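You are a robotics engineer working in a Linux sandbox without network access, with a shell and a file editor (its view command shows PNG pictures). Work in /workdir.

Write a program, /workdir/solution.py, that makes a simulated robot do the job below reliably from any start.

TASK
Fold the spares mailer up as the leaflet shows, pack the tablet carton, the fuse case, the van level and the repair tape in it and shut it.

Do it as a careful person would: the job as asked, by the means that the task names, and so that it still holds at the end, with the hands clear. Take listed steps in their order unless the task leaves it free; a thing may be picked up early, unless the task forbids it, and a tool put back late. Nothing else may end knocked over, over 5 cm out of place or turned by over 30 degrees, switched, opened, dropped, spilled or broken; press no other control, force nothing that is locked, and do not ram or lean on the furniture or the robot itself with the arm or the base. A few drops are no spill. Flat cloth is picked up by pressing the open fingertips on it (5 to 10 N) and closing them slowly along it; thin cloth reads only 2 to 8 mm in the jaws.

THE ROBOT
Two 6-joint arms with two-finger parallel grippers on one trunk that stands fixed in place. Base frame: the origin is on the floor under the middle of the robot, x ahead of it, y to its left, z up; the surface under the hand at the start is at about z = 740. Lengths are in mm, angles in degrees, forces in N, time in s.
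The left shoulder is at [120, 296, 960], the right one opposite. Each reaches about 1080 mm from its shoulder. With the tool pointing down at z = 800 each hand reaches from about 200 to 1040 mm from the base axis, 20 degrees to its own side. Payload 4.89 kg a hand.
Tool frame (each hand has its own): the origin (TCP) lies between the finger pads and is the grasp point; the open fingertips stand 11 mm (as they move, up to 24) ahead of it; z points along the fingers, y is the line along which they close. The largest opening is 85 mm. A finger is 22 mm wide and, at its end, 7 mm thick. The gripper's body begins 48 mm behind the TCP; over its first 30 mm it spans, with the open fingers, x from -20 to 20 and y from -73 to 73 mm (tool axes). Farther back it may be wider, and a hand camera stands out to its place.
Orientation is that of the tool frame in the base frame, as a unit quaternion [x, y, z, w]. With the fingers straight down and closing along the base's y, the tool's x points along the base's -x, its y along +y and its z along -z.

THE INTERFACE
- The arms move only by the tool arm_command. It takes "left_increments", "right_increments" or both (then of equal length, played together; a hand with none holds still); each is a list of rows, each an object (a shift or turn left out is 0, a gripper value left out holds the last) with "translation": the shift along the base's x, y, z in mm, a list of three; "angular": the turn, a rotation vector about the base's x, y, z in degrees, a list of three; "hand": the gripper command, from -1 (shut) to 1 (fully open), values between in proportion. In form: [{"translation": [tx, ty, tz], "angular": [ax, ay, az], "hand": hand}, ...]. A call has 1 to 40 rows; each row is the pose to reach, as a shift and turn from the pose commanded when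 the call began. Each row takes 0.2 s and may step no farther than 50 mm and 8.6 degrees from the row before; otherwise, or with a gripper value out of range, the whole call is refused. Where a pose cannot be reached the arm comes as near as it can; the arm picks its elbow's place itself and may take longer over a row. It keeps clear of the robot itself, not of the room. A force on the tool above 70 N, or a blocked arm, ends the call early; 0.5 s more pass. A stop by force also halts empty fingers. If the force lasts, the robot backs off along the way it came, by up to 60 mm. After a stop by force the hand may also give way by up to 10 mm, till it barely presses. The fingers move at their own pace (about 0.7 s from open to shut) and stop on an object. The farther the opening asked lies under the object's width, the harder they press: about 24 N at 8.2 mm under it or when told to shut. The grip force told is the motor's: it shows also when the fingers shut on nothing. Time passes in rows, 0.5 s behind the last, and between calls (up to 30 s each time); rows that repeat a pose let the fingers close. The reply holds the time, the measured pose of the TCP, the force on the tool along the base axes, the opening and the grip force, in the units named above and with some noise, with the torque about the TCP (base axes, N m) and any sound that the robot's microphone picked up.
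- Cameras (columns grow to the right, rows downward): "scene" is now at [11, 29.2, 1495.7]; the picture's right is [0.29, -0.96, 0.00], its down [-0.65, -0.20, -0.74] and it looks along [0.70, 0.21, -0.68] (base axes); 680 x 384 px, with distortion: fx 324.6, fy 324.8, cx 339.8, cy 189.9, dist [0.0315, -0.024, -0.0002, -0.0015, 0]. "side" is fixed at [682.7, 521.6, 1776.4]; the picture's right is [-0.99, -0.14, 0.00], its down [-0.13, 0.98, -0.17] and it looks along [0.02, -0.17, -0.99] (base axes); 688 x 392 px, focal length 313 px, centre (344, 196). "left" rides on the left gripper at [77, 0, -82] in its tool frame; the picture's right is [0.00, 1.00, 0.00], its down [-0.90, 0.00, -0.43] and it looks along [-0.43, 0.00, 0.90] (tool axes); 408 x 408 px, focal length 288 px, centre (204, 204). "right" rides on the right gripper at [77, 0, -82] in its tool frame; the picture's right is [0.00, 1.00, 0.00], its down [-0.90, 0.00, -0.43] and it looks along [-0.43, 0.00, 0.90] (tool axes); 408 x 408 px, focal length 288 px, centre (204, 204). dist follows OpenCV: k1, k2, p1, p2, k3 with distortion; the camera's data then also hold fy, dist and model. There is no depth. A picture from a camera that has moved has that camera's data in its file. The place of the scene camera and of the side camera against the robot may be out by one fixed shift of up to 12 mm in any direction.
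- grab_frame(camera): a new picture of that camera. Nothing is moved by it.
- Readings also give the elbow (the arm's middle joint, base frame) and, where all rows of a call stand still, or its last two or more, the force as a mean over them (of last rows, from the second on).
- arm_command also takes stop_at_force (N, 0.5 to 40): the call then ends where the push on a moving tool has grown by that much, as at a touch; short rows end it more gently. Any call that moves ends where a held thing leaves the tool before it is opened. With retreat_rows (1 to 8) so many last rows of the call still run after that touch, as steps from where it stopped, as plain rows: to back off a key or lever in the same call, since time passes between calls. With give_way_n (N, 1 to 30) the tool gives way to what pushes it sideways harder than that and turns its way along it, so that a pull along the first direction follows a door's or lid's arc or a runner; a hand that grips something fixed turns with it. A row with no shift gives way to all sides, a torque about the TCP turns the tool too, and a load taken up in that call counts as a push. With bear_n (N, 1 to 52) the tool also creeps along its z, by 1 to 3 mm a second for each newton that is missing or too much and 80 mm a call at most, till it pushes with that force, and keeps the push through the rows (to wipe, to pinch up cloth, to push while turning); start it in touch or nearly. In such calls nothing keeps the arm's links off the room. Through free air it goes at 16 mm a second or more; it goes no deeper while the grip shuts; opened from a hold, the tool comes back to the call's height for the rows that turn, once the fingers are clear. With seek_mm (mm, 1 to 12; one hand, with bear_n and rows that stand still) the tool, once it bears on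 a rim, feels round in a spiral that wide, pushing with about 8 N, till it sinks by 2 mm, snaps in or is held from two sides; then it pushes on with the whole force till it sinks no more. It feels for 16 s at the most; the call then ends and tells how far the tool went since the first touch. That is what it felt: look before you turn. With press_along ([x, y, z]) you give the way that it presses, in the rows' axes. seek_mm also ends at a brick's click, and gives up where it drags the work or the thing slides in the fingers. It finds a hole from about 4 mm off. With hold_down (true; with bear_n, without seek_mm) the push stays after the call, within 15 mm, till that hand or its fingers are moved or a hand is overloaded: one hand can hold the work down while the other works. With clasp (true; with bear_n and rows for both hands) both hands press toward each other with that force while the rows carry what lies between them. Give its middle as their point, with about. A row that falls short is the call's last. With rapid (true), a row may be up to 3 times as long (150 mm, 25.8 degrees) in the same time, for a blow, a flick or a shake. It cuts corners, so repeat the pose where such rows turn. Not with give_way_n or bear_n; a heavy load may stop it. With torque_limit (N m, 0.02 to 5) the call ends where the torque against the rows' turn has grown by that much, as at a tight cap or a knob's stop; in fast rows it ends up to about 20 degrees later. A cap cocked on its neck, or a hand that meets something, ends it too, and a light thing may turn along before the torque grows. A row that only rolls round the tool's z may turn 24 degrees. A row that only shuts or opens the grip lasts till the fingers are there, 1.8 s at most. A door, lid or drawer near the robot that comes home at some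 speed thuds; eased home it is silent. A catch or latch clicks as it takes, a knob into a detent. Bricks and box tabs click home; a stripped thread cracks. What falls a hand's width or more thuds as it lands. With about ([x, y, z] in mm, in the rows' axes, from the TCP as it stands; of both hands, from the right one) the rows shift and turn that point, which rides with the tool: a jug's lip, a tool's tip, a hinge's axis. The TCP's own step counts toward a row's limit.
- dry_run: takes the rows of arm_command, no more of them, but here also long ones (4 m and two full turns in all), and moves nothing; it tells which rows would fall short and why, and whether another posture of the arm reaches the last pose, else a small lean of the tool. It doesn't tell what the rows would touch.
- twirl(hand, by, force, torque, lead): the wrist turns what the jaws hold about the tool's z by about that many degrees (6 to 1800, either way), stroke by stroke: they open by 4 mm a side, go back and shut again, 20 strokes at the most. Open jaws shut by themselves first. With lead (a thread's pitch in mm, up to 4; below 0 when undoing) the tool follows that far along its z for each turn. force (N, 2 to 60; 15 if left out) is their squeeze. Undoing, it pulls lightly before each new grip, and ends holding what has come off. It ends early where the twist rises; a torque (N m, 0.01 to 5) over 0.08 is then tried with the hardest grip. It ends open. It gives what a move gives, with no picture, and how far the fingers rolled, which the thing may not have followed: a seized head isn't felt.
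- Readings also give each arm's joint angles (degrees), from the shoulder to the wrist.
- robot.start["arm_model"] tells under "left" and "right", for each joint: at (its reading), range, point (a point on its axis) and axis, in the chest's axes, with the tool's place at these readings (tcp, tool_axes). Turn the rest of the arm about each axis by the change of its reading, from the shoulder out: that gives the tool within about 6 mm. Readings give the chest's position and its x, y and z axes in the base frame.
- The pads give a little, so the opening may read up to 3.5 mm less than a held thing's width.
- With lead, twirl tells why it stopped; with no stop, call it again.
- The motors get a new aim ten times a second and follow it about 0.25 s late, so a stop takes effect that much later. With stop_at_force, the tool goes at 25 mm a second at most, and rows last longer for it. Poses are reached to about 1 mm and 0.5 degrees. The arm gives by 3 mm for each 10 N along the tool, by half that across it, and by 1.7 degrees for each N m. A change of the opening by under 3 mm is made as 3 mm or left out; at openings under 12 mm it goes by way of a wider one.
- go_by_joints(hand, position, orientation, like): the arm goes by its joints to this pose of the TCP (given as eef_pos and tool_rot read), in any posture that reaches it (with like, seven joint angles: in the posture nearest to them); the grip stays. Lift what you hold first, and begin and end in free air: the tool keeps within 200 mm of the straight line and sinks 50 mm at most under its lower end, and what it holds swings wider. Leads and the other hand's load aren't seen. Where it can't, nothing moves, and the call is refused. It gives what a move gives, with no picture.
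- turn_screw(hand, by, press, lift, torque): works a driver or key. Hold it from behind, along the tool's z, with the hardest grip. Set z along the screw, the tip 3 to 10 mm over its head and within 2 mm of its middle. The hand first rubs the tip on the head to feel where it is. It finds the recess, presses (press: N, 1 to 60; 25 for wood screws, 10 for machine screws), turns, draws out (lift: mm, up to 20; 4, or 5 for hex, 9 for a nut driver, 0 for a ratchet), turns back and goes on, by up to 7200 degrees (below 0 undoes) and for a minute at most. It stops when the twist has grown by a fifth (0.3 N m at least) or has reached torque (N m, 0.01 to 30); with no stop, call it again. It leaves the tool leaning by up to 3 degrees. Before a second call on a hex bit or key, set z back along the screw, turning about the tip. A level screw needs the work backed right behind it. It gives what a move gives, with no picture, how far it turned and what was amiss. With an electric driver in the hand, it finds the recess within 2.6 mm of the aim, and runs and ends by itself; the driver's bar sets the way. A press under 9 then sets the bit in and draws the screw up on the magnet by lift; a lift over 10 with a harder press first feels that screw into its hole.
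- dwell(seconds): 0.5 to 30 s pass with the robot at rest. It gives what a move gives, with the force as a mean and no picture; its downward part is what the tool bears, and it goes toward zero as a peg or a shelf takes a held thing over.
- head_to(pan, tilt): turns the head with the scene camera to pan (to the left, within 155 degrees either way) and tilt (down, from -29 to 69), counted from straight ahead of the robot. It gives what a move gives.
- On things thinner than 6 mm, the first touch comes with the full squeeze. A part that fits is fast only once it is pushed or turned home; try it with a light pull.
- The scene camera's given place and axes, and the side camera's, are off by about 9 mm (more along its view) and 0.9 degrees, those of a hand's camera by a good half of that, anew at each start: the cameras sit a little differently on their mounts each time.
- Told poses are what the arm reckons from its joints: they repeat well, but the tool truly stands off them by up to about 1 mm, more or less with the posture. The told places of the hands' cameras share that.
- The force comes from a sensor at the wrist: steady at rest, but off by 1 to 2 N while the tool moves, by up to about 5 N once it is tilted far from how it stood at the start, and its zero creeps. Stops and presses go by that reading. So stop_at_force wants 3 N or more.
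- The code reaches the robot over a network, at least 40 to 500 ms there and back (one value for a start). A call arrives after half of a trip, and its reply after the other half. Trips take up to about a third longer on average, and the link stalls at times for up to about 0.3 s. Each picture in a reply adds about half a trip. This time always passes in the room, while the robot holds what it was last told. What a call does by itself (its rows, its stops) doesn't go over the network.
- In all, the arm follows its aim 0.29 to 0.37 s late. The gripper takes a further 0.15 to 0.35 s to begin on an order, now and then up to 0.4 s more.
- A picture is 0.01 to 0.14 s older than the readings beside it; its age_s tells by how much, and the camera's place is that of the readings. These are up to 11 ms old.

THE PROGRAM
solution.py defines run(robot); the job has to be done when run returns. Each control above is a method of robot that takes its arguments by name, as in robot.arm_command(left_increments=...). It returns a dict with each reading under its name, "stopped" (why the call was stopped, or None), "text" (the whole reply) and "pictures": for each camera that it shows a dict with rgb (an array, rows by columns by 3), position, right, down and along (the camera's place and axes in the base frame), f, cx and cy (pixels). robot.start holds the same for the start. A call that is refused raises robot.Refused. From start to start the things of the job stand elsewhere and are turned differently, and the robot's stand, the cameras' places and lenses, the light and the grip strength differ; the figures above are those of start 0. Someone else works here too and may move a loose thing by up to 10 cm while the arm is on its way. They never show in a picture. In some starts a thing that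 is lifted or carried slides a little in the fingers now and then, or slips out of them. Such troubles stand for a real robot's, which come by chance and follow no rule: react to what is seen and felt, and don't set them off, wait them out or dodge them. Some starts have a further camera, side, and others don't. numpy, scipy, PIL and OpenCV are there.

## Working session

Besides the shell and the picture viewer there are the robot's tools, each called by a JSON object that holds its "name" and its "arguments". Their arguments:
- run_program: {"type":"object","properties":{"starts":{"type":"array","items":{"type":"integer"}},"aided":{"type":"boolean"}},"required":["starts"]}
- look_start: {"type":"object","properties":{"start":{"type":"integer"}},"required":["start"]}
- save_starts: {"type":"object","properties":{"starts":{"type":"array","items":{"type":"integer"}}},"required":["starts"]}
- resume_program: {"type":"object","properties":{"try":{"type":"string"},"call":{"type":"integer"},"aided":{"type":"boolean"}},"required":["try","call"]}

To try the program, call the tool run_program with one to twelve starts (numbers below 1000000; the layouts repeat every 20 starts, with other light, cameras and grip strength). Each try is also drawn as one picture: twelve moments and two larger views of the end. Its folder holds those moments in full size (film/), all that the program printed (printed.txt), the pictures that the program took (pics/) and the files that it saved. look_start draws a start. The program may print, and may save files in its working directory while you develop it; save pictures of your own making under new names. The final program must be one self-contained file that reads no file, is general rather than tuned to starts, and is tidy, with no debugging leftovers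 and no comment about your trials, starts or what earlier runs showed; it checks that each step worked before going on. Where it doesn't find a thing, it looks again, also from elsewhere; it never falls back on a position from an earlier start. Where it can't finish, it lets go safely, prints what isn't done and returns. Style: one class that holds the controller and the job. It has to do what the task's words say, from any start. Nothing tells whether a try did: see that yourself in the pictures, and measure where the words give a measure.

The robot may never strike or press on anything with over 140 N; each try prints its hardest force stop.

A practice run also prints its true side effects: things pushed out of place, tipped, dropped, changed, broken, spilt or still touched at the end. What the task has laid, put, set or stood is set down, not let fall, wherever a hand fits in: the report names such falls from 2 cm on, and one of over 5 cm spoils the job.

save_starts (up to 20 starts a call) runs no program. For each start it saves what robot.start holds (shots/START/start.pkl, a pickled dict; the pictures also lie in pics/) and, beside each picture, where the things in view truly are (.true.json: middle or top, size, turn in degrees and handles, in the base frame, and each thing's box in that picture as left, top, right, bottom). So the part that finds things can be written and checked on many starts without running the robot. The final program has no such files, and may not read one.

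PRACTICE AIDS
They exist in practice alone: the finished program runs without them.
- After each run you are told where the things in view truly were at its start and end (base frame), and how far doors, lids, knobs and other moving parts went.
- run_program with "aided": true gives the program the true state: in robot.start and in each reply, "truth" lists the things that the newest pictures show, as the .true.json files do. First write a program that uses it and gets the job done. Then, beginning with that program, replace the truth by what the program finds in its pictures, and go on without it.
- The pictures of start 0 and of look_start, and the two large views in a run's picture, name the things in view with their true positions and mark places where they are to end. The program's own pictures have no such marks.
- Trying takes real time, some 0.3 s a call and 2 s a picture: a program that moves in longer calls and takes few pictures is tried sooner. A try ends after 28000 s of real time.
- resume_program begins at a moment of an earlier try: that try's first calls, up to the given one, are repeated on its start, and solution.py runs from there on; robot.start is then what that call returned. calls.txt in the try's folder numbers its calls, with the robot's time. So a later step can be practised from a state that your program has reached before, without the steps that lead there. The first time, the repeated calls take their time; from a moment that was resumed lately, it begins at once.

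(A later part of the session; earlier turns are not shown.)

```bash
cd /workdir; cat src/e_fold.py; cat dev/shut.py
```

```text
    # ------------------------------------------------------------------ bringing the blank into reach

    def rub(self, hand, touch, stroke, force):
        """Presses the fingertips on something and moves them; `stroke` gives their last pose from their first."""
        self.travel(hand, shifted(touch, UP * 60))
        self.go(hand, shifted(touch, UP * 25), shifted(touch, UP * 6, pace=SLOW))
        if not self.go(hand, shifted(touch, -UP * 8, pace=3.0), stop_at_force=4):
            raise RuntimeError("the fingertips met nothing")
        start = self.aim[hand]
        self.go(hand, *[start] * 3, *[stroke(start)] * 2, bear_n=force, press_along=[0, 0, -1])
        self.go(hand, shifted(self.aim[hand], UP * 20, pace=SLOW))

    def twist(self, angle):
        """Turns the blank on the table, with a fingertip on each end of a back ear's crease."""
        options = []
        for side in HAND:
            pivot = self.world(side * 95, 86, CARD)
            home = homeward("left", pivot)
            azimuth = home + wrap(self.yaw + angle / 2 - home, 180) - angle / 2
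            touch = Pose(pivot + UP * finger_length(52), axes(-UP, heading(azimuth)), 52.0)
            way = [(pivot + turn(UP, part) @ (self.origin - pivot), self.yaw + part) for part in np.linspace(0, angle, 6)[1:]]
            merit = (min(30, self.clearance(swept(way))) + 3 * min(0, self.inside_table([way[-1][0], pivot]).min() - 60)
                     + 10 * min(0, spare_reach("left", touch) - 10) - 0.02 * np.linalg.norm(way[-1][0] - self.workplace))
            options.append((merit, touch, way))
        _, touch, way = max(options, key=lambda option: option[0])
        if not self.clear_way(way):
            self.rub("left", touch, lambda pose: swung(pose, pose.p, UP, angle / 0.9, pace=8.0), 24)
            self.origin, self.yaw = way[-1]

    def slide(self, distance):
        """Slides the blank toward the table's edge.  It follows about half of a fingertip's stroke."""
        way = [(self.origin - self.inward * part, self.yaw) for part in np.linspace(0, distance, 6)[1:]]
        if not self.clear_way(way):
            touch = fingertip_on("left", self.world(*FRONT_GRIP[:2], CARD) + self.inward * (100 if distance > 0 else 50), 30)
            self.rub("left", touch, lambda pose: shifted(pose, -self.inward * distance / 0.54, pace=6.0), 6)
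            self.origin, self.yaw = way[-1]

    def line_up(self):
        """Turns and slides the blank until its front wall stands out over the table's edge and its way is clear."""
        square = bearing(self.edge) - 180
        least, most = np.clip(-175 - square, -27, 10), np.clip(-100 - square, 20, 40)
        for _ in range(14):
            skew = wrap(self.yaw - square)
            overhang = (self.corner - self.world(*FRONT_GRIP)) @ self.inward
            if not least <= skew <= most:
                self.twist(np.clip(np.clip(skew, least + 10, most - 15) - skew, -45, 45))
            elif not 0 < overhang < 30:
                self.slide(np.clip(12 - overhang, -40, 80))
            elif not self.clear_way(self.route()):
                return
            self.find_blank()
        raise RuntimeError("the blank would not come to the table's edge")

    def front_pose(self, angle, gap=SHUT, back=0.0, pace=FAST):
        """The pose of the left hand on the front wall, which it takes from its free edge."""
        radial = vec(0, -cosd(angle), sind(angle))
        return self.tip(FRONT_GRIP + radial * (24 + back), -radial, (1, 0, 0), gap, pace)

    def turn_front_wall(self, first, last, step):
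        angles = np.linspace(first, last, int(np.ceil(abs(last - first) / step)) + 1)
        self.go("left", self.front_pose(first, pace=SLOW), *map(self.front_pose, angles[1:]))
        self.angles["front"] = last
        self.check_pinch("left", "front wall")

    def route(self):
        """Places for the blank, held by its front wall, on the clearest of a few ways to the place of work."""
        start, end = self.world(*FRONT_GRIP), self.workplace + turn(UP, WORK_YAW) @ FRONT_GRIP
        swing, t = wrap(WORK_YAW - self.yaw), np.linspace(0, 1, 13)[1:]
        ways = [[(start + (end - start) * a - self.inward * bow * np.sin(np.pi * a) - turn(UP, angle) @ FRONT_GRIP, angle)
                 for a, angle in zip(t ** (1 / lag), self.yaw + swing * t ** lag)]
                for bow in (0, 25) for lag in (1, 1.4, 0.7, 2, 0.5)]
        return max(ways, key=lambda way: min(40, self.clearance(swept(way))))

    def fetch_blank(self):
        """The left hand folds the front wall up, draws the blank by it to the place of work and creases it."""
        self.find_blank()
        if self.angles["front"]:
            self.angles["front"] = self.crease_angle("front", 0, 100)
        if self.angles["front"] < 34:
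            self.line_up()
            angle, gap = 30.0, OPEN
        else:
            angle, gap = max(60.0, self.angles["front"]), 40.0
        clear = self.front_pose(angle, gap, back=70)
        self.travel("left", clear)
        self.go("left", clear, self.front_pose(angle, gap, pace=15.0))
        self.pinch("left", "front wall")
        self.turn_front_wall(angle, 90.0, 4)
        path = [shifted(self.aim["left"], UP * 12, pace=SLOW)]
        for self.origin, self.yaw in self.route():
            path.append(shifted(self.front_pose(90, pace=35.0), UP * 12))
        self.go("left", *path, path[-1])
        self.check_pinch("left", "front wall")
        # Held far past square for a while, the wall will stay standing.
        self.turn_front_wall(90.0, 141.0, 6)
        self.wait(16)
        self.turn_front_wall(141.0, 90.0, 3)

    # ------------------------------------------------------------------ folding the tray

    def fold_ear(self, side, end):
        """Sweeps a front (`end` -1) or back (+1) ear well past square, so that it stays in."""
        def at(angle):
            reach = np.interp(angle, (40, 100, 150), (35, 31, 35))
            x = 95 + reach * cosd(angle) + 6.5 * sind(angle)
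            y = 56.5 - reach * sind(angle) + 12.5 * cosd(angle)
            skew = np.interp(angle, (50, 140), (0, 32)) * (end > 0)
            return self.tip((side * x, end * y, 15), (-side * cosd(skew), sind(skew), -1), (0, -1, 0), pace=BRISK)

        hand, ear = HAND[side], f"{HAND[side]} {'back' if end > 0 else 'front'} ear"
        self.locate(side)
        for _ in range(3):
            if self.angles[ear]:
                self.angles[ear] = max(1.0, self.crease_angle(ear, 0, 110))
                if self.angles[ear] > 60:
                    return
            start = self.leaning(side, (side * 130, end * 84, 15), 45, pace=BRISK)
            sweep = [at(angle) for angle in np.linspace(0, 162, 19)]
            self.go(hand, self.leaning(side, (side * 175, 0, 110), 40), self.leaning(side, (side * 170, end * 50, 60), 45),
                    shifted(start, self.along(side * 38, 0, 14), pace=FAST), start, *sweep)
            self.wait(4)
            self.go(hand, *sweep[-3:6:-2], self.leaning(side, (side * 165, end * 20, 60), 45), self.lookout(side)._replace(gap=SHUT))
            self.angles[ear] = 84.0
            self.locate(side)
        raise RuntimeError(f"the {ear} will not stay in")

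    def pinch_front_wall(self, side, gap, lean, height):
        if not self.pinches(HAND[side]):
            self.locate(side)
            grip = self.leaning(side, (side * 20, -57.5, height), lean, gap, SLOW, x=(side, 0, 0))
            self.go(HAND[side], *[drawn_back(grip, back, pace=FAST) for back in (110, 55, 55)], grip)
            self.pinch(HAND[side], "front wall")
            self.angles["front"] = 90.0

    def back_pose(self, angle, gap=SHUT, back=0.0, pace=BRISK):
        """The pose of the left hand on the end of the back wall, which it takes across the ear."""
        radial = vec(0, cosd(angle), sind(angle))
        z = vec(sind(70), 0, 0) - radial * cosd(70)
        return self.tip(vec(-76, 56.5, 1.5) + 26 * radial - z * back, z, radial, gap, pace)

    def tipped(self, pose, side, angle, foot=220.0):
        """Where a pose gets to when the mailer is tipped so that this side rises."""
        return swung(pose, self.world(-side * foot, 0, 0), self.along(0, -side, 0), angle)

    def raise_back_wall(self):
        """The right hand tips the blank by its front wall; the left takes the back wall up and keeps hold of it."""
        def lifted(pose, tip, sag):
            return self.tipped(swung(pose, self.world(0, -56.5, 1.5), self.along(-1, 0, 0), sag), -1, tip)

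        if not self.pinches("right"):
            self.pinch_front_wall(1, 56.0, 25, 22)
            self.locate(-1)
        level = self.aim["right"]._replace(pace=SLOW)
        beside = lifted(self.back_pose(0, 44.0, back=95, pace=FAST), 15, 4)
        try:
            self.move({"right": [self.tipped(level, -1, 15)],
                       "left": [self.leaning(-1, (-200, 20, 200), 45, x=(0, 1, 1)), shifted(beside, UP * 40), beside]})
            self.check_pinch("right", "front wall")
            self.go("left", lifted(self.back_pose(0, 44.0), 15, 4))
            self.pinch("left", "back wall")
        except RuntimeError:
            self.back_off("left")
            self.go("right", level)
            raise
        self.angles["back"] = 90.0
        self.go("left", *[lifted(self.back_pose(angle), 15, 4 - angle / 22.5) for angle in np.linspace(4, 90, 22)])
        tips = np.linspace(13.5, 0, 10)
        self.move({"right": [self.tipped(level._replace(pace=FAST), -1, tip) for tip in tips],
                   "left": [lifted(self.back_pose(90), tip, 0) for tip in tips]})
        self.check_pinch("left", "back wall")
        self.let_go(1)
        self.angles["front"] = 86.0

    def retake_back_wall(self):
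        """The left hand takes hold again of a back wall that has sprung part of the way down."""
        self.angles["back"] = 56.0
        self.locate(-1)
        angle = self.crease_angle("back", 40, 96)
        beside = self.back_pose(angle, 60.0, back=95, pace=FAST)
        self.go("left", self.leaning(-1, (-230, 0, 160), 45, x=(0, 0, 1)), beside, beside, self.back_pose(angle, 60.0))
        self.pinch("left", "back wall")
        self.go("left", *map(self.back_pose, np.linspace(angle, 90, 10)))
        self.angles["back"] = 90.0

    def side_wall_path(self, side):
        """Raises a side flap from below and rolls its inner wall over, between the fingers."""
        path = []
        for angle in np.linspace(22, 90, 10):
            clear = np.interp(angle, (20, 45, 90), (21, 15, 9.5))
            x, z = vec(98.2, 1.5) + 102 * vec(cosd(angle), sind(angle)) + clear * vec(sind(angle), -cosd(angle))
            path.append(self.leaning(side, (side * x, 0, z), np.interp(angle, (50, 90), (45, 30)), pace=BRISK))
        for bend in np.linspace(12, 150, 13):
            lean = np.interp(bend, (0, 50, 110, 150), (30, 18, 13, 3))
            finger = (vec(97.2, 59.6) + 6.8 * vec(-sind(bend / 2), cosd(bend / 2))
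                      + np.interp(bend, (110, 150), (37, 46)) * vec(-sind(bend), cosd(bend))
                      + np.interp(bend, (0, 40), (10, 4)) * vec(cosd(bend), sind(bend)))
            behind = np.interp(bend, (0, 30, 90, 130, 150), (100, 114, 112, 104, 102))
            gap = np.clip((behind - finger[0]) / cosd(lean) - 3, 0, OPEN)
            x, z = (finger + (gap / 2 + 3) * vec(cosd(lean), -sind(lean))
                    - (finger_length(SHUT) - finger_length(gap)) * vec(sind(lean), cosd(lean)))
            path.append(self.leaning(side, (side * x, 0, z), lean, gap, SLOW))
        return path

    def wall_pose(self, side, gap, height):
        """The pose of a hand astride a side wall, its outer finger just outside."""
        return self.leaning(side, (side * (100.5 - max(gap, 10) / 2), 0, height), 0, gap, SLOW)

    def latch_side_wall(self, side):
        """Squeezes a side wall's layers together while lifting its tabs, and pushes these into their slots."""
        hand, self.clicks = HAND[side], 0
        for lift in (0, 1.5, 3):
            self.go(hand, *[self.wall_pose(side, gap, height + lift * (gap < 26))
                            for gap, height in ((26, 22), (19, 23.5), (13, 24.5), (SHUT, 25)) for _ in range(3)])
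            if self.opening(hand) < 7.5:
                break
            if self.opening(hand) < 10.8:
                self.go(hand, *[self.wall_pose(side, SHUT, height) for height in (21, 17, 13, 10, 10, 10, 18, 18)])
            if self.clicks >= 2:
                self.angles.update({f"{hand} {part}": angle for part, angle in (
                    ("outer wall", 90.0), ("wall top", 81.0), ("inner wall", 99.0), ("front ear", 90.0), ("back ear", 90.0))})
                return
        raise RuntimeError(f"the {hand} wall did not latch")

    def roll_side_wall(self, side):
        """The other hand, which grips a wall, tips the mailer so that this one gets under the flap."""
        hand, other = HAND[side], HAND[-side]
        self.check_pinch(other, "mailer")
        level = self.aim[other]._replace(pace=SLOW)
        tipped = self.tipped(level, side, 6.5) if side > 0 else self.tipped(level, side, 8.3, foot=99.0)
        beside = self.leaning(side, (side * 245, 0, 11), 45, pace=SLOW)
        try:
            self.move({other: [tipped], hand: [shifted(beside, UP * rise, pace=FAST) for rise in (110, 25)] + [beside] * 2})
            self.go(hand, *[self.leaning(side, (side * x, 0, z), 45, pace=SLOW) for x, z in ((205, 11), (202, 18))])
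        finally:
            self.go(other, shifted(level, -UP * 1.5))
        self.go(hand, *self.side_wall_path(side))
        self.latch_side_wall(side)

    def fold_front(self):
        self.fetch_blank()
        self.fold_ear(1, -1)
        self.park("right")
        self.let_go(-1)
        self.angles["front"] = 86.0

    def fold_left_ear(self):
        self.pinch_front_wall(1, 56.0, 25, 22)
        self.fold_ear(-1, -1)

    def fold_right_side(self):
        if self.angles["back"]:
            self.retake_back_wall()
        else:
            self.raise_back_wall()
        self.fold_ear(1, 1)
        self.roll_side_wall(1)
        self.let_go(-1)

    def fold_left_side(self):
        if not self.pinches("right"):
            self.locate(1)
            self.go("right", self.wall_pose(1, 30.0, 90)._replace(pace=FAST), self.wall_pose(1, 30.0, 20), self.wall_pose(1, SHUT, 20))
            self.pinch("right", "right wall")
        self.fold_ear(-1, 1)
        self.roll_side_wall(-1)
        self.let_go(1)
        self.let_go(-1)
        self.angles["front"] = 90.0

    def fold(self):
        self.insist(self.fold_front, tries=4)
        self.bring_nearer()
        for step in (self.fold_left_ear, self.fold_right_side, self.fold_left_side):
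            self.insist(step)

    # ------------------------------------------------------------------ shutting

    def flap_roll(self, crease, flat, lean_to, tilt, deepest):
        """The way of a hand that folds a flap of the upright lid forward and squeezes it against the lid.

        `flat` is the way the flap points at first; the hand leans by `tilt` toward `lean_to`.
        """
        flat, lean_to, forward = vec(*flat), vec(*lean_to), vec(0, -1, 0)
        z = -flat * cosd(tilt) - lean_to * sind(tilt)
        x = lean_to * cosd(tilt) - flat * sind(tilt)
        path = []
        for angle in np.linspace(-30, deepest, 21):
            clear = 1.5 + max(13.5 * cosd(angle) - 7 * sind(angle), 6.3 * cosd(angle), 0)
            ahead, out = 30 * sind(angle) - clear * cosd(angle), 30 * cosd(angle) + clear * sind(angle)
            gap = max(ahead + np.interp(angle, (110, 145), (17, 1.5)), 14 if angle < 90 else 0)
            tips = vec(*crease) + flat * out + forward * (ahead - gap / 2) - x * 11 * (tilt > 0)
            path.append(self.open_tips(tips, z, x, gap, SLOW))
        return path

    def crease_flap(self, hand, path):
        self.go(hand, shifted(path[0], -path[0].R[:, 2] * 70, pace=FAST), path[0]._replace(pace=BRISK), *path[1:8])
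        self.note("flap begun", "scene")
        self.go(hand, *path[8:14])
        self.note("flap half", "scene")
        self.go(hand, *path[14:])
        self.wait(4)
        self.note("flap squeezed", "scene")
        back = [pose._replace(pace=BRISK) for pose in path[-3:10:-2]]
        self.go(hand, *back, shifted(back[-1], -back[-1].R[:, 2] * 60))
        self.note("flap free", "scene")

    def fold_tuck_flap(self):
        """The left hand holds the lid by its edge while the right one creases the tuck flap."""
        def at(back, gap, pace=FAST):
            z = vec(cosd(25), 0, -sind(25))
            return self.tip(vec(-77, LID_PLANE, 106) - z * back, z, UP, gap, pace)

        self.move({"right": [self.lookout(1)], "left": [self.leaning(-1, (-200, 0, 210), 45, 60.0), at(100, 60.0), at(0, 60.0, BRISK)]})
        self.jaws("left", SHUT)
        self.note("lid pinched", "scene", "right")
        path = self.flap_roll((-35, LID_PLANE, 169.2), UP, (1, 0, 0), 0, 170)
        self.go("right", self.leaning(1, (60, -20, 270), 0, x=(1, -1, 0)))
        self.crease_flap("right", path)
        self.go("right", shifted(self.aim["right"], self.along(60, -90, 0), pace=FAST))

    def fold_wing(self, side):
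        hand = HAND[side]
        path = self.flap_roll((side * 87, LID_PLANE, 106), (side, 0, 0), UP, 45, 158)
        self.go(hand, self.leaning(side, (side * 200, 30, 190), 45, x=(-side, 0, 1)))
        self.crease_flap(hand, path)
        self.angles[hand + " wing"] = 92.0
        self.go(hand, self.lookout(side))

    def lid_pose(self, elevation, lean, gap, pace=BRISK):
        """The right hand with one finger on the lid, near its edge, and the other before the tuck flap."""
        outward, normal = vec(0, -cosd(elevation), sind(elevation)), vec(0, sind(elevation), cosd(elevation))
        touch = vec(0, 59, 59.8) + 84 * outward + 1.5 * normal
        return self.open_tips(touch - gap / 2 * vec(0, cosd(lean), sind(lean)), (0, sind(lean), -cosd(lean)), (1, 0, 0), gap, pace)

    def shut_lid(self):
        """Brings the lid down with the tuck flap held in, so that it passes behind the front wall."""
        wide = shifted(self.lid_pose(92, -30, 66.0), self.along(0, 10, -3))
        self.go("right", self.leaning(1, (120, 40, 260), 20, x=(1, 0, 0)), shifted(wide, -wide.R[:, 2] * 70, pace=FAST),
                wide, wide, self.lid_pose(90, -28, 34.0, SLOW))
        self.note("straddled", "scene", "left")
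        for a, b in ((85, 70), (65, 50), (45, 35), (31, 22)):
            self.go("right", *[self.lid_pose(e, 62 - e, 34.0, SLOW) for e in np.linspace(a, b, 4)])
            self.note(f"lid {b}", "scene", "left")
        self.go("right", *[self.lid_pose(21, lean, gap, SLOW) for lean, gap in ((30, 40.0), (20, 50.0), (10, 60.0), (0, 66.0))],
                *[self.lid_pose(e, 0, 66.0, 5.0) for e in (14, 8, 3)])
        self.note("lid down", "scene", "left")
        self.touch_down("right", 12, 15.0)
        self.wait(3)
        self.note("lid pressed", "scene", "left")
        self.go("right", shifted(self.aim["right"], UP * 30, pace=SLOW), self.lookout(1))
        self.note("released", "scene", "left")
        self.wait(20)
        self.note("later", "scene", "left", "right")

    def shut(self):
        self.fold_tuck_flap()
        self.pinch_front_wall(1, 30.0, 5)
        self.go("right", shifted(self.aim["right"], -UP * 5, pace=SLOW))
        self.jaws("left", 60.0)
        self.go("left", shifted(self.aim["left"], -self.aim["left"].R[:, 2] * 100))
        self.fold_wing(-1)
        self.let_go(1, 30.0)
        self.locate("right")
        self.pinch_front_wall(-1, 30.0, 5)
        self.go("left", shifted(self.aim["left"], -UP * 5, pace=SLOW))
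        self.fold_wing(1)
        self.let_go(-1, 30.0)
        self.go("left", self.rest_pose(-1))
        self.locate("left")
        self.shut_lid()
```

```bash
cd /workdir; for r in 017_start4 018_start0 018_start4 019_start4 020_start4; do echo == $r; ls runs/$r | tr '\n' ' '; grep -n -i "flap\|lid\|straddl\|later\|releas" runs/$r/log.txt runs/$r/printed.txt 2>/dev/null | cut -c1-260 | tail -42; done
```

```text
== 017_start4
calls.txt film film.png log.txt pics printed.txt shots.json solution.py == 018_start0
calls.txt film film.png log.txt pics printed.txt shots.json solution.py runs/018_start0/log.txt:58:162 t326 set tablet carton: off [-1.  3.  2.] 0 tilt 0 liw=104 back=83 low=90 front=87 lwt=76 lbe=90 lfe=90 lid=-5 riw=99 row=90 | L [0. 0. 3.] 45.2 R [-0. -0.  0.] 0.0
runs/018_start0/log.txt:62:172 t343 picked fuse case: off [-178.  197.   23.] -16 tilt 5 front=91 lfe=90 liw=99 lwt=81 low=90 lbe=90 back=89 lid=2 rfe=90 riw=99 | L [ 0.  0. 21.] 37.7 R [ 0. -0.  0.] 0.0
runs/018_start0/log.txt:64:176 t351 set fuse case: off [-189.  176.   19.] -12 tilt 18 rfe=90 row=90 riw=99 rwt=81 rbe=90 front=90 back=89 lid=2 tuck=69 | L [ 1. -0.  0.] 31.3 R [-0. -0.  0.] 0.0
runs/018_start0/log.txt:65:179 t354 stowed fuse case: off [-189.  176.   19.] -12 tilt 18 rfe=90 row=90 rwt=81 riw=99 rbe=90 front=90 back=89 lid=2 tuck=69 | L [ 1. -0.  0.] 51.3 R [ 0. -0. -0.] 0.0
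runs/018_start0/log.txt:67:188 t373 set van level: off [-189.  176.   19.] -12 tilt 18 rfe=90 row=90 riw=99 rwt=81 rbe=90 front=90 back=89 lid=2 lfe=90 | L [ 0. -1.  0.] 0.0 R [ 0. -0.  0.] 44.1
runs/018_start0/log.txt:68:191 t376 stowed van level: off [-189.  176.   19.] -12 tilt 18 rfe=90 rwt=81 row=90 riw=99 rbe=90 front=90 tuck=69 lid=2 back=89 | L [ 1. -1.  0.] 0.0 R [-0.  0. -0.] 51.3
runs/018_start0/log.txt:70:200 t394 set repair tape: off [-189.  176.   19.] -12 tilt 18 rfe=90 row=90 riw=99 rwt=81 rbe=90 front=90 back=89 lfe=90 lid=2 | L [ 2. -0.  0.] 0.0 R [0. 0. 0.] 42.0
runs/018_start0/log.txt:71:203 t397 stowed repair tape: off [-189.  176.   19.] -12 tilt 18 rfe=90 rwt=81 row=90 riw=99 rbe=90 front=90 lfe=90 tuck=69 lid=2 | L [ 2. -1.  0.] 0.0 R [-0.  0. -0.] 60.9
runs/018_start0/log.txt:72:205 t400 locate: off [-189.  176.   19.] -12 tilt 18 rfe=90 front=90 rwt=81 row=90 riw=99 rbe=90 tuck=69 lfe=90 lid=2 | L [ 2. -1.  0.] 0.0 R [ 0. -0.  0.] 0.0
runs/018_start0/log.txt:73:209 t408 lid pinched: off [ 19. -16.  27.] -1 tilt 27 lwt=81 low=90 liw=99 lbe=90 tuck=69 lfe=90 lid=2 rfe=90 rwt=81 | L [ 4. -1.  1.] 0.0 R [-0. -0. -0.] 0.0
runs/018_start0/log.txt:75:212 t412 flap begun: off [ 19. -16.  27.] -1 tilt 27 lwt=81 low=90 liw=99 lbe=90 lfe=90 tuck=69 lid=2 back=89 front=90 | L [ 3. -1.  1.] 0.0 R [-1. -0. -0.] 13.9
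runs/018_start0/log.txt:76:214 t414 flap half: off [ 19. -16.  27.] -1 tilt 27 lwt=81 low=90 liw=99 lbe=90 tuck=69 lfe=90 lid=2 back=89 front=90 | L [ 3. -1.  2.] 0.0 R [-0.  0.  0.] 46.4
runs/018_start0/log.txt:77:217 t422 flap squeezed: off [ 19. -16.  27.] -1 tilt 27 lwt=81 tuck=69 low=90 liw=99 lbe=90 lfe=90 lid=2 front=90 back=89 | L [ 3. -1.  2.] 0.0 R [-0. -0.  0.] 8.1
runs/018_start0/log.txt:79:219 t424 flap free: off [ 19. -16.  27.] -1 tilt 27 lwt=81 low=90 liw=99 lbe=90 lfe=90 tuck=69 lid=2 back=89 front=90 | L [ 3. -1.  2.] 0.0 R [ 0. -0. -0.] 47.3
runs/018_start0/log.txt:80:228 t447 flap begun: off [ 18. -18.  27.] -2 tilt 27 lw=-2 rfe=90 lwt=81 front=90 lbe=90 low=90 liw=99 riw=99 row=90 rwt=81 | L [ 3. -1.  1.] 28.1 R [-0. -1. -0.] 0.0
runs/018_start0/log.txt:81:230 t449 flap half: off [ 17. -14.  23.] -7 tilt 22 lw=-2 lwt=81 low=90 rfe=90 liw=99 lbe=90 lfe=90 front=90 rwt=81 riw=99 | L [ 3. -1.  1.] 47.6 R [ 0. -1.  0.] 0.0
runs/018_start0/log.txt:82:233 t456 flap squeezed: off [ 17. -14.  22.] -7 tilt 22 lw=-2 lwt=81 low=90 liw=99 lbe=90 rfe=90 lfe=90 front=90 rwt=81 riw=99 | L [ 2. -1.  1.] 13.9 R [-0. -1.  0.] 0.0
runs/018_start0/log.txt:83:235 t459 flap free: off [ 17. -14.  22.] -7 tilt 22 rfe=90 lw=-2 front=90 rwt=81 riw=99 row=90 lwt=81 low=90 liw=99 lfe=90 | L [ 2. -2.  0.] 46.7 R [ 0. -0. -0.] 0.0
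runs/018_start0/log.txt:84:239 t468 locate: off [ 17. -14.  22.] -7 tilt 22 lfe=90 lwt=81 low=90 liw=99 lw=-2 front=90 tuck=69 lbe=90 lid=2 rwt=81 | L [ 1. -1.  0.] 0.0 R [-0.  0. -0.] 29.9
runs/018_start0/log.txt:85:245 t491 flap begun: off [ 6. 23. 38.] -2 tilt 20 front=87 lfe=90 liw=99 lwt=81 low=90 lbe=90 rfe=90 back=89 riw=99 | L [ 0. -0.  7.] 51.9 R [ 0. -0.  0.] 28.1
runs/018_start0/log.txt:86:247 t494 flap half: off [ 6. 23. 38.] -2 tilt 20 front=87 lfe=90 liw=99 lwt=81 low=90 rwt=81 lbe=90 rfe=90 back=89 | L [0. 0. 6.] 51.9 R [-0. -1. -0.] 48.4
runs/018_start0/log.txt:87:250 t501 flap squeezed: off [ 6. 23. 38.] -2 tilt 20 front=87 lfe=90 liw=99 lwt=81 rwt=81 low=90 rbe=90 row=90 riw=99 | L [1. 0. 6.] 52.5 R [-1. -0. -0.] 13.6
runs/018_start0/log.txt:88:252 t504 flap free: off [ 6. 23. 38.] -2 tilt 20 front=87 lfe=90 liw=99 lwt=81 low=90 lbe=90 rfe=90 back=89 riw=99 | L [0. 1. 6.] 52.5 R [ 0.  0. -0.] 46.4
runs/018_start0/log.txt:89:256 t516 locate: off [ 4. -2. 16.] -3 tilt 15 rwt=81 row=90 rfe=90 riw=99 rbe=90 tuck=87 lid=2 lwt=81 lw=-1 | L [ 0. -0.  0.] 0.0 R [ 0. -0. -1.] 46.4
runs/018_start0/log.txt:91:259 t523 straddled: off [ 0.  0. 16.] 0 tilt 15 tuck=87 lid=2 rwt=81 riw=99 rfe=90 row=90 rbe=90 front=89 lw=-1 | L [ 1. -1.  0.] 0.0 R [ 0. -0.  0.] 66.1
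runs/018_start0/log.txt:92:262 t526 lid 70: off [ 0.  0. 16.] 0 tilt 15 tuck=87 lid=2 rwt=81 rfe=90 riw=99 row=90 front=89 rbe=90 lw=-1 | L [ 1. -0. -0.] 0.0 R [ 0. -0.  0.] 33.9
runs/018_start0/log.txt:93:265 t529 lid 50: off [ 0.  0. 16.] 0 tilt 15 tuck=87 rwt=81 lid=2 rfe=90 riw=99 row=90 front=89 rbe=90 back=89 | L [ 1. -1. -0.] 0.0 R [0. 0. 0.] 33.9
runs/018_start0/log.txt:94:268 t531 lid 35: off [ 0.  0. 16.] 0 tilt 15 tuck=87 rwt=81 rfe=90 front=89 lid=2 riw=99 row=90 rbe=90 back=89 | L [ 1. -1. -0.] 0.0 R [ 0. -0.  0.] 33.9
runs/018_start0/log.txt:95:271 t533 lid 22: off [ 0.  0. 16.] 0 tilt 15 tuck=87 rwt=81 rfe=90 front=89 riw=99 row=90 lid=2 rbe=90 back=89 | L [ 1. -1. -0.] 0.0 R [0. 0. 0.] 33.9
runs/018_start0/log.txt:96:274 t538 lid down: off [ 0.  0. 16.] 0 tilt 15 rwt=81 rfe=90 tuck=87 front=89 riw=99 row=90 lid=2 rbe=90 back=89 | L [ 1. -0. -0.] 0.0 R [ 0. -0.  1.] 66.1
runs/018_start0/log.txt:97:278 t544 lid pressed: off [ 0.  0. 16.] 0 tilt 15 rwt=81 rfe=90 front=89 riw=99 row=90 tuck=87 rbe=90 lid=2 back=89 | L [ 1. -1. -0.] 0.0 R [-0. -0.  1.] 66.1
runs/018_start0/log.txt:98:281 t548 released: off [ 0.  0. 16.] 0 tilt 15 lwt=81 lw=-1 lfe=90 low=90 liw=99 rwt=81 tuck=87 lbe=90 rfe=90 | L [ 1. -0. -0.] 0.0 R [ 0. -0. -0.] 0.0
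runs/018_start0/log.txt:99:285 t570 later: off [ 0.  0. 16.] 0 tilt 15 lwt=81 lw=-1 lfe=90 low=90 liw=99 rwt=81 tuck=87 lbe=90 rfe=90 | L [ 1. -0.  0.] 0.0 R [ 0.  0. -0.] 0.0
== 018_start4
calls.txt film film.png log.txt pics printed.txt shots.json solution.py runs/018_start4/log.txt:60:165 t379 stowed tablet carton: off [-2. 23.  2.] 0 tilt 0 tuck=79 lid=5 lwt=82 front=89 liw=98 lfe=90 low=90 back=89 lbe=90 | L [0. 1. 0.] 53.3 R [ 0. -1. -1.] 0.0
runs/018_start4/log.txt:61:171 t392 picked fuse case: off [-2. 23.  1.] 0 tilt 0 rwt=81 rfe=90 row=90 back=89 riw=98 lbe=90 lid=5 tuck=79 | L [ 0.  0. -0.] 43.9 R [ 0. -0. -0.] 0.0
runs/018_start4/log.txt:63:174 t400 set fuse case: off [ 0. 29.  2.] 1 tilt 0 front=89 riw=98 rfe=90 row=90 rwt=81 rbe=90 back=89 lid=2 liw=98 lfe=90 | L [0. 0. 2.] 43.9 R [-0. -1. -1.] 0.0
runs/018_start4/log.txt:64:177 t404 stowed fuse case: off [ 2. 48.  1.] 2 tilt 0 tuck=80 lid=6 front=89 rwt=82 rfe=90 riw=98 row=90 rbe=90 back=89 | L [-0.  0. -0.] 50.8 R [-0. -1. -1.] 0.0
runs/018_start4/log.txt:67:186 t426 set van level: off [ 2. 48.  1.] 2 tilt 0 front=88 lfe=90 lwt=82 liw=98 low=90 lbe=90 back=89 lid=9 tuck=124 | L [ 0. -0.  1.] 0.0 R [ 2. -0.  2.] 43.9
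runs/018_start4/log.txt:68:189 t430 stowed van level: off [ 2. 48.  1.] 2 tilt 0 tuck=87 lid=6 lwt=82 front=89 lfe=90 liw=98 low=90 lbe=90 back=89 | L [ 0. -0.  0.] 0.0 R [-0. -1. -1.] 50.8
runs/018_start4/log.txt:69:195 t444 picked repair tape: off [ 2. 48.  1.] 2 tilt 0 lwt=82 lfe=90 low=90 liw=98 tuck=87 lbe=90 lid=6 front=89 | L [ 0. -1.  0.] 0.0 R [ 0. -1. -1.] 46.4
runs/018_start4/log.txt:71:198 t453 set repair tape: off [ 2. 44.  1.] 1 tilt 0 front=88 rfe=90 rwt=82 riw=98 row=90 rbe=90 back=89 lid=8 tuck=126 lfe=90 | L [ 1. -0. -0.] 0.0 R [-0. -0.  0.] 45.7
runs/018_start4/log.txt:72:201 t457 stowed repair tape: off [ 2. 44.  1.] 1 tilt 0 tuck=87 lid=5 rwt=82 front=89 rfe=90 riw=98 row=90 rbe=90 back=89 | L [ 1. -0.  0.] 0.0 R [-0. -1. -1.] 61.2
runs/018_start4/log.txt:74:207 t469 lid pinched: off [0. 3. 2.] -1 tilt 0 lw=1 lwt=82 tuck=87 lbe=90 liw=98 low=90 lfe=90 back=89 | L [ 0. -1.  1.] 3.2 R [-1. -1. -1.] 0.0
runs/018_start4/log.txt:75:210 t477 flap begun: off [1. 5. 1.] 0 tilt 0 tuck=87 lwt=82 lbe=90 liw=98 low=90 lfe=90 back=89 | L [ 1. -1.  1.] 2.9 R [-0. -1. -0.] 30.2
runs/018_start4/log.txt:76:212 t480 flap half: off [1. 5. 2.] 0 tilt 0 tuck=98 lid=1 lwt=82 lbe=90 liw=98 low=90 lfe=90 back=89 | L [ 1. -0.  1.] 3.2 R [-1. -0.  1.] 47.5
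runs/018_start4/log.txt:77:215 t488 flap squeezed: off [1. 6. 3.] 1 tilt 1 tuck=146 lid=3 lwt=82 lbe=90 liw=98 low=90 back=89 lfe=90 | L [ 7. -0.  0.] 2.9 R [-8. -4. 18.] 15.5
runs/018_start4/log.txt:78:217 t491 flap free: off [2. 6. 2.] 1 tilt 0 tuck=87 lwt=82 lid=1 lbe=90 liw=98 low=90 lfe=90 back=89 front=89 | L [ 1. -0.  1.] 2.9 R [-0. -0. -1.] 47.5
runs/018_start4/log.txt:80:226 t514 flap begun: off [ 1. -0.  1.] 0 tilt 0 front=90 rfe=90 riw=98 rwt=82 lbe=90 row=90 lwt=82 low=90 liw=97 | L [ 1. -0. -0.] 28.1 R [ 1. -2.  9.] 3.2
runs/018_start4/log.txt:81:228 t517 flap half: off [ 3. -0.  2.] -1 tilt 0 lw=3 front=90 rfe=90 lwt=82 lbe=90 riw=98 rwt=82 row=90 liw=97 low=90 | L [2. 5. 0.] 49.0 R [ 1. -3. 10.] 3.2
runs/018_start4/log.txt:82:231 t525 flap squeezed: off [24. -3.  7.] -11 tilt 3 front=91 lw=10 lwt=82 lbe=90 rfe=90 low=90 liw=97 riw=98 rwt=82 row=90 | L [17. 19.  0.] 17.6 R [-15. -20.  10.] 6.8
runs/018_start4/log.txt:83:233 t528 flap free: off [ 9. -2.  3.] 0 tilt 1 front=90 lw=2 rfe=90 riw=98 rwt=82 row=90 lfe=90 back=91 liw=97 rbe=90 | L [ 1. -1.  0.] 46.4 R [-2. -2.  2.] 3.2
runs/018_start4/log.txt:84:237 t539 locate: off [14. -1.  1.] -1 tilt 0 tuck=68 lwt=82 rwt=82 lid=5 lfe=90 liw=97 low=90 rfe=90 | L [-0.  0.  0.] 0.0 R [-1. -1. -0.] 29.9
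runs/018_start4/log.txt:86:243 t554 flap begun: off [0. 0. 1.] 0 tilt 0 front=90 lfe=90 liw=97 lwt=82 low=90 back=90 lid=8 rfe=90 riw=98 rwt=82 | L [-2. -2. 38.] 0.0 R [-1. -1. -1.] 14.0
runs/018_start4/log.txt:87:245 t557 flap half: off [0. 0. 1.] 0 tilt 0 front=90 lfe=90 liw=97 lwt=82 low=90 back=90 lid=8 rfe=90 riw=98 | L [-2. -2. 38.] 0.0 R [-1. -1. -1.] 46.4
runs/018_start4/log.txt:88:248 t565 flap squeezed: off [0. 0. 1.] 0 tilt 0 front=90 lfe=90 liw=97 lwt=82 low=90 back=90 lid=8 rfe=90 riw=98 | L [-2. -1. 38.] 0.0 R [-1. -1. -1.] 14.4
runs/018_start4/log.txt:90:250 t569 flap free: off [0. 0. 1.] 0 tilt 0 front=90 lfe=90 liw=97 lwt=82 low=90 back=90 lid=8 rfe=90 riw=98 rwt=82 | L [-2. -1. 38.] 0.0 R [-1. -1. -1.] 46.4
runs/018_start4/log.txt:91:254 t578 locate: off [-10.  -2.   1.] -2 tilt 0 rwt=82 rbe=90 tuck=87 row=90 riw=98 lid=8 rfe=90 lwt=82 | L [-1.  1. -0.] 0.0 R [-1. -1. -1.] 46.4
runs/018_start4/log.txt:93:257 t581 straddled: off [0. 0. 1.] 0 tilt 0 rwt=82 tuck=87 rbe=90 row=90 riw=98 lid=8 rfe=90 lwt=82 | L [-1.  1.  0.] 0.0 R [-1. -1. -2.] 0.0
runs/018_start4/log.txt:94:260 t585 lid 70: off [0. 0. 1.] 0 tilt 0 rwt=82 row=90 rbe=90 riw=98 tuck=87 rfe=90 lid=8 lwt=82 | L [-1.  1. -0.] 0.0 R [-1. -1. -2.] 33.8
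runs/018_start4/log.txt:95:263 t588 lid 50: off [0. 0. 1.] 0 tilt 0 rwt=82 row=90 riw=98 rfe=90 rbe=90 tuck=87 lid=8 lwt=82 | L [-1.  1.  0.] 0.0 R [-2. -1. -2.] 33.8
runs/018_start4/log.txt:96:266 t592 lid 35: off [0. 0. 1.] 0 tilt 0 rwt=82 row=90 rfe=90 riw=98 rbe=90 tuck=87 lid=8 front=90 | L [-1.  1. -0.] 0.0 R [-4. -1. -2.] 33.8
runs/018_start4/log.txt:98:269 t594 lid 22: off [0. 0. 1.] 0 tilt 0 rwt=82 row=90 rfe=90 riw=98 rbe=90 tuck=87 lid=8 front=90 | L [-1.  1. -0.] 0.0 R [-4. -1. -2.] 33.8
runs/018_start4/log.txt:99:272 t601 lid down: off [0. 0. 1.] 0 tilt 0 rwt=82 rfe=90 row=90 riw=98 rbe=90 tuck=87 lid=8 front=90 | L [-1.  1. -0.] 0.0 R [-2. -1. -2.] 65.9
runs/018_start4/log.txt:100:276 t608 lid pressed: off [0. 0. 1.] 0 tilt 0 rwt=82 rfe=90 row=90 riw=98 rbe=90 tuck=87 lid=8 front=90 | L [-1.  1. -0.] 0.0 R [-1. -1. -1.] 65.9
runs/018_start4/log.txt:101:279 t613 released: off [0. 0. 1.] 0 tilt 0 lwt=82 lfe=90 low=90 liw=97 tuck=87 lbe=90 lid=8 rwt=82 | L [-1.  1. -0.] 0.0 R [-1. -1. -2.] 0.0
runs/018_start4/log.txt:102:283 t635 later: off [0. 0. 1.] 0 tilt 0 lwt=82 lfe=90 low=90 liw=97 tuck=87 lbe=90 lid=8 rwt=82 | L [-1.  1. -0.] 0.0 R [-1. -1. -2.] 0.0
== 019_start4
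calls.txt film film.png log.txt pics printed.txt shots.json solution.py == 020_start4
calls.txt film film.png log.txt pics printed.txt shots.json solution.py runs/020_start4/log.txt:19:55 t475 lid pinched: off [-0. -1.  1.] 0 tilt 0 lwt=82 liw=98 low=90 back=90 rwt=81 front=89 | L [ 0. -1.  0.] 2.9 R [-0. -1. -1.] 0.0
runs/020_start4/log.txt:20:58 t483 flap begun: off [-1. -1.  1.] -1 tilt 0 tuck=18 lwt=82 lid=2 liw=98 low=90 back=90 front=89 rwt=81 | L [-3. -1.  1.] 3.2 R [ 4. -1.  4.] 32.0
runs/020_start4/log.txt:21:60 t486 flap half: off [-1. -1.  2.] -1 tilt 0 tuck=50 lwt=82 liw=98 low=90 back=90 front=89 rwt=81 | L [-0. -2.  1.] 3.2 R [ 1. -1.  6.] 51.1
runs/020_start4/log.txt:22:63 t494 flap squeezed: off [1. 3. 2.] 2 tilt 0 tuck=75 lid=-3 lwt=82 liw=98 low=90 back=90 front=89 rwt=81 | L [14. -2.  1.] 4.0 R [-14.  -2.  14.] 44.6
runs/020_start4/log.txt:23:65 t497 flap free: off [0. 1. 1.] 1 tilt 0 tuck=42 lwt=82 liw=98 low=90 back=90 front=89 rwt=81 | L [ 2. -1.  0.] 2.9 R [-0. -1. -1.] 47.2
runs/020_start4/log.txt:24:74 t516 flap begun: off [-0. -1.  2.] 0 tilt 1 front=91 lw=19 rfe=90 riw=98 rwt=81 lwt=82 row=90 low=90 liw=98 back=91 | L [3. 0. 0.] 27.7 R [-2. -2. 12.] 2.9
runs/020_start4/log.txt:25:76 t519 flap half: off [-0. -1.  2.] 0 tilt 1 lw=94 front=91 lwt=82 rfe=90 riw=98 rwt=81 liw=98 low=90 row=90 lid=3 | L [2. 2. 0.] 47.9 R [-1. -2. 10.] 2.9
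runs/020_start4/log.txt:26:79 t528 flap squeezed: off [0. 0. 1.] 0 tilt 0 lw=156 front=90 lwt=82 rfe=90 riw=98 rwt=82 row=90 liw=98 low=90 | L [0. 0. 1.] 14.8 R [-0. -2.  9.] 2.9
runs/020_start4/log.txt:27:81 t531 flap free: off [0. 0. 1.] 0 tilt 0 front=90 rfe=90 lw=90 riw=98 rwt=82 row=90 back=90 lwt=82 liw=98 | L [ 0. -2.  0.] 46.8 R [-1. -2. 12.] 2.9
runs/020_start4/log.txt:29:91 t556 flap begun: off [-0. -2.  2.] 0 tilt 1 front=91 rw=20 liw=97 lwt=82 rwt=82 low=90 row=90 riw=98 back=91 lw=90 | L [-3.  2. 15.] 2.9 R [ 0. -2. -0.] 27.7
runs/020_start4/log.txt:30:93 t560 flap half: off [-0. -2.  2.] 0 tilt 0 rw=92 front=91 rwt=82 liw=97 lwt=82 row=90 riw=98 low=90 lid=2 back=91 | L [-1.  2. 11.] 2.9 R [-0. -3. -1.] 47.5
runs/020_start4/log.txt:31:96 t569 flap squeezed: off [-0. -1.  1.] 0 tilt 0 rw=156 front=90 rwt=82 lid=-1 liw=97 lwt=82 low=90 riw=98 row=90 tuck=42 | L [-0.  2. 11.] 3.2 R [-2. -2. -1.] 14.8
runs/020_start4/log.txt:32:98 t572 flap free: off [-0. -1.  1.] 0 tilt 0 front=90 rw=90 liw=97 lwt=82 low=90 back=90 rwt=82 lw=90 riw=98 | L [-2.  2. 15.] 3.2 R [-1. -0. -1.] 47.2
runs/020_start4/log.txt:34:106 t590 straddled: off [0. 0. 2.] 0 tilt 0 tuck=106 lid=3 rw=90 lw=90 back=90 rwt=82 lwt=82 riw=98 liw=97 front=90 | L [ 0. -0.  1.] 0.0 R [-2. -0.  8.] 35.3
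runs/020_start4/log.txt:35:109 t594 lid 70: off [0. 0. 1.] 0 tilt 0 tuck=112 lid=15 rw=90 lw=90 back=91 rwt=82 lwt=82 front=90 riw=98 liw=97 | L [ 0. -0.  1.] 0.0 R [-0.  1.  4.] 35.3
runs/020_start4/log.txt:36:112 t599 lid 50: off [-0. -2.  1.] 0 tilt 0 tuck=118 lid=34 rw=90 lw=90 front=90 rwt=82 lwt=82 back=91 riw=98 liw=97 | L [ 0. -1.  1.] 0.0 R [0. 0. 2.] 33.8
runs/020_start4/log.txt:37:115 t602 lid 35: off [-0. -2.  1.] 0 tilt 0 tuck=118 lid=51 front=90 rw=90 lw=90 rwt=82 lwt=82 back=91 riw=98 liw=97 | L [ 0. -0.  1.] 0.0 R [-2. -1.  2.] 33.5
runs/020_start4/log.txt:38:118 t605 lid 22: off [0. 0. 1.] 0 tilt 0 tuck=116 lid=65 front=90 rw=90 lw=90 rwt=82 lwt=82 riw=98 liw=97 back=91 | L [ 0. -1.  1.] 0.0 R [-3. -1.  0.] 33.5
runs/020_start4/log.txt:39:121 t611 lid down: off [0. 0. 1.] 0 tilt 0 tuck=94 front=89 lid=85 rw=90 lw=90 rwt=82 lwt=82 riw=98 liw=97 back=91 | L [ 0. -0.  1.] 0.0 R [-1. -0.  2.] 65.9
runs/020_start4/log.txt:40:125 t618 lid pressed: off [0. 0. 1.] 0 tilt 0 front=89 tuck=88 lid=91 rw=90 lw=90 rwt=82 lwt=82 riw=98 liw=97 back=91 | L [ 0. -0.  1.] 0.0 R [ 1. -1.  9.] 67.3
runs/020_start4/log.txt:41:128 t623 released: off [0. 0. 1.] 0 tilt 0 rwt=82 rw=90 riw=98 row=90 lid=91 front=89 tuck=88 back=91 lwt=82 lw=90 | L [ 0. -0.  1.] 0.0 R [-1. -0. -1.] 0.0
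runs/020_start4/log.txt:42:132 t645 later: off [0. 0. 1.] 0 tilt 0 rwt=82 rfe=90 rw=90 riw=98 row=90 lid=91 front=89 tuck=88 back=91 lwt=82 lw=90 | L [ 0. -0.  1.] 0.0 R [-0. -0. -1.] 0.0
```

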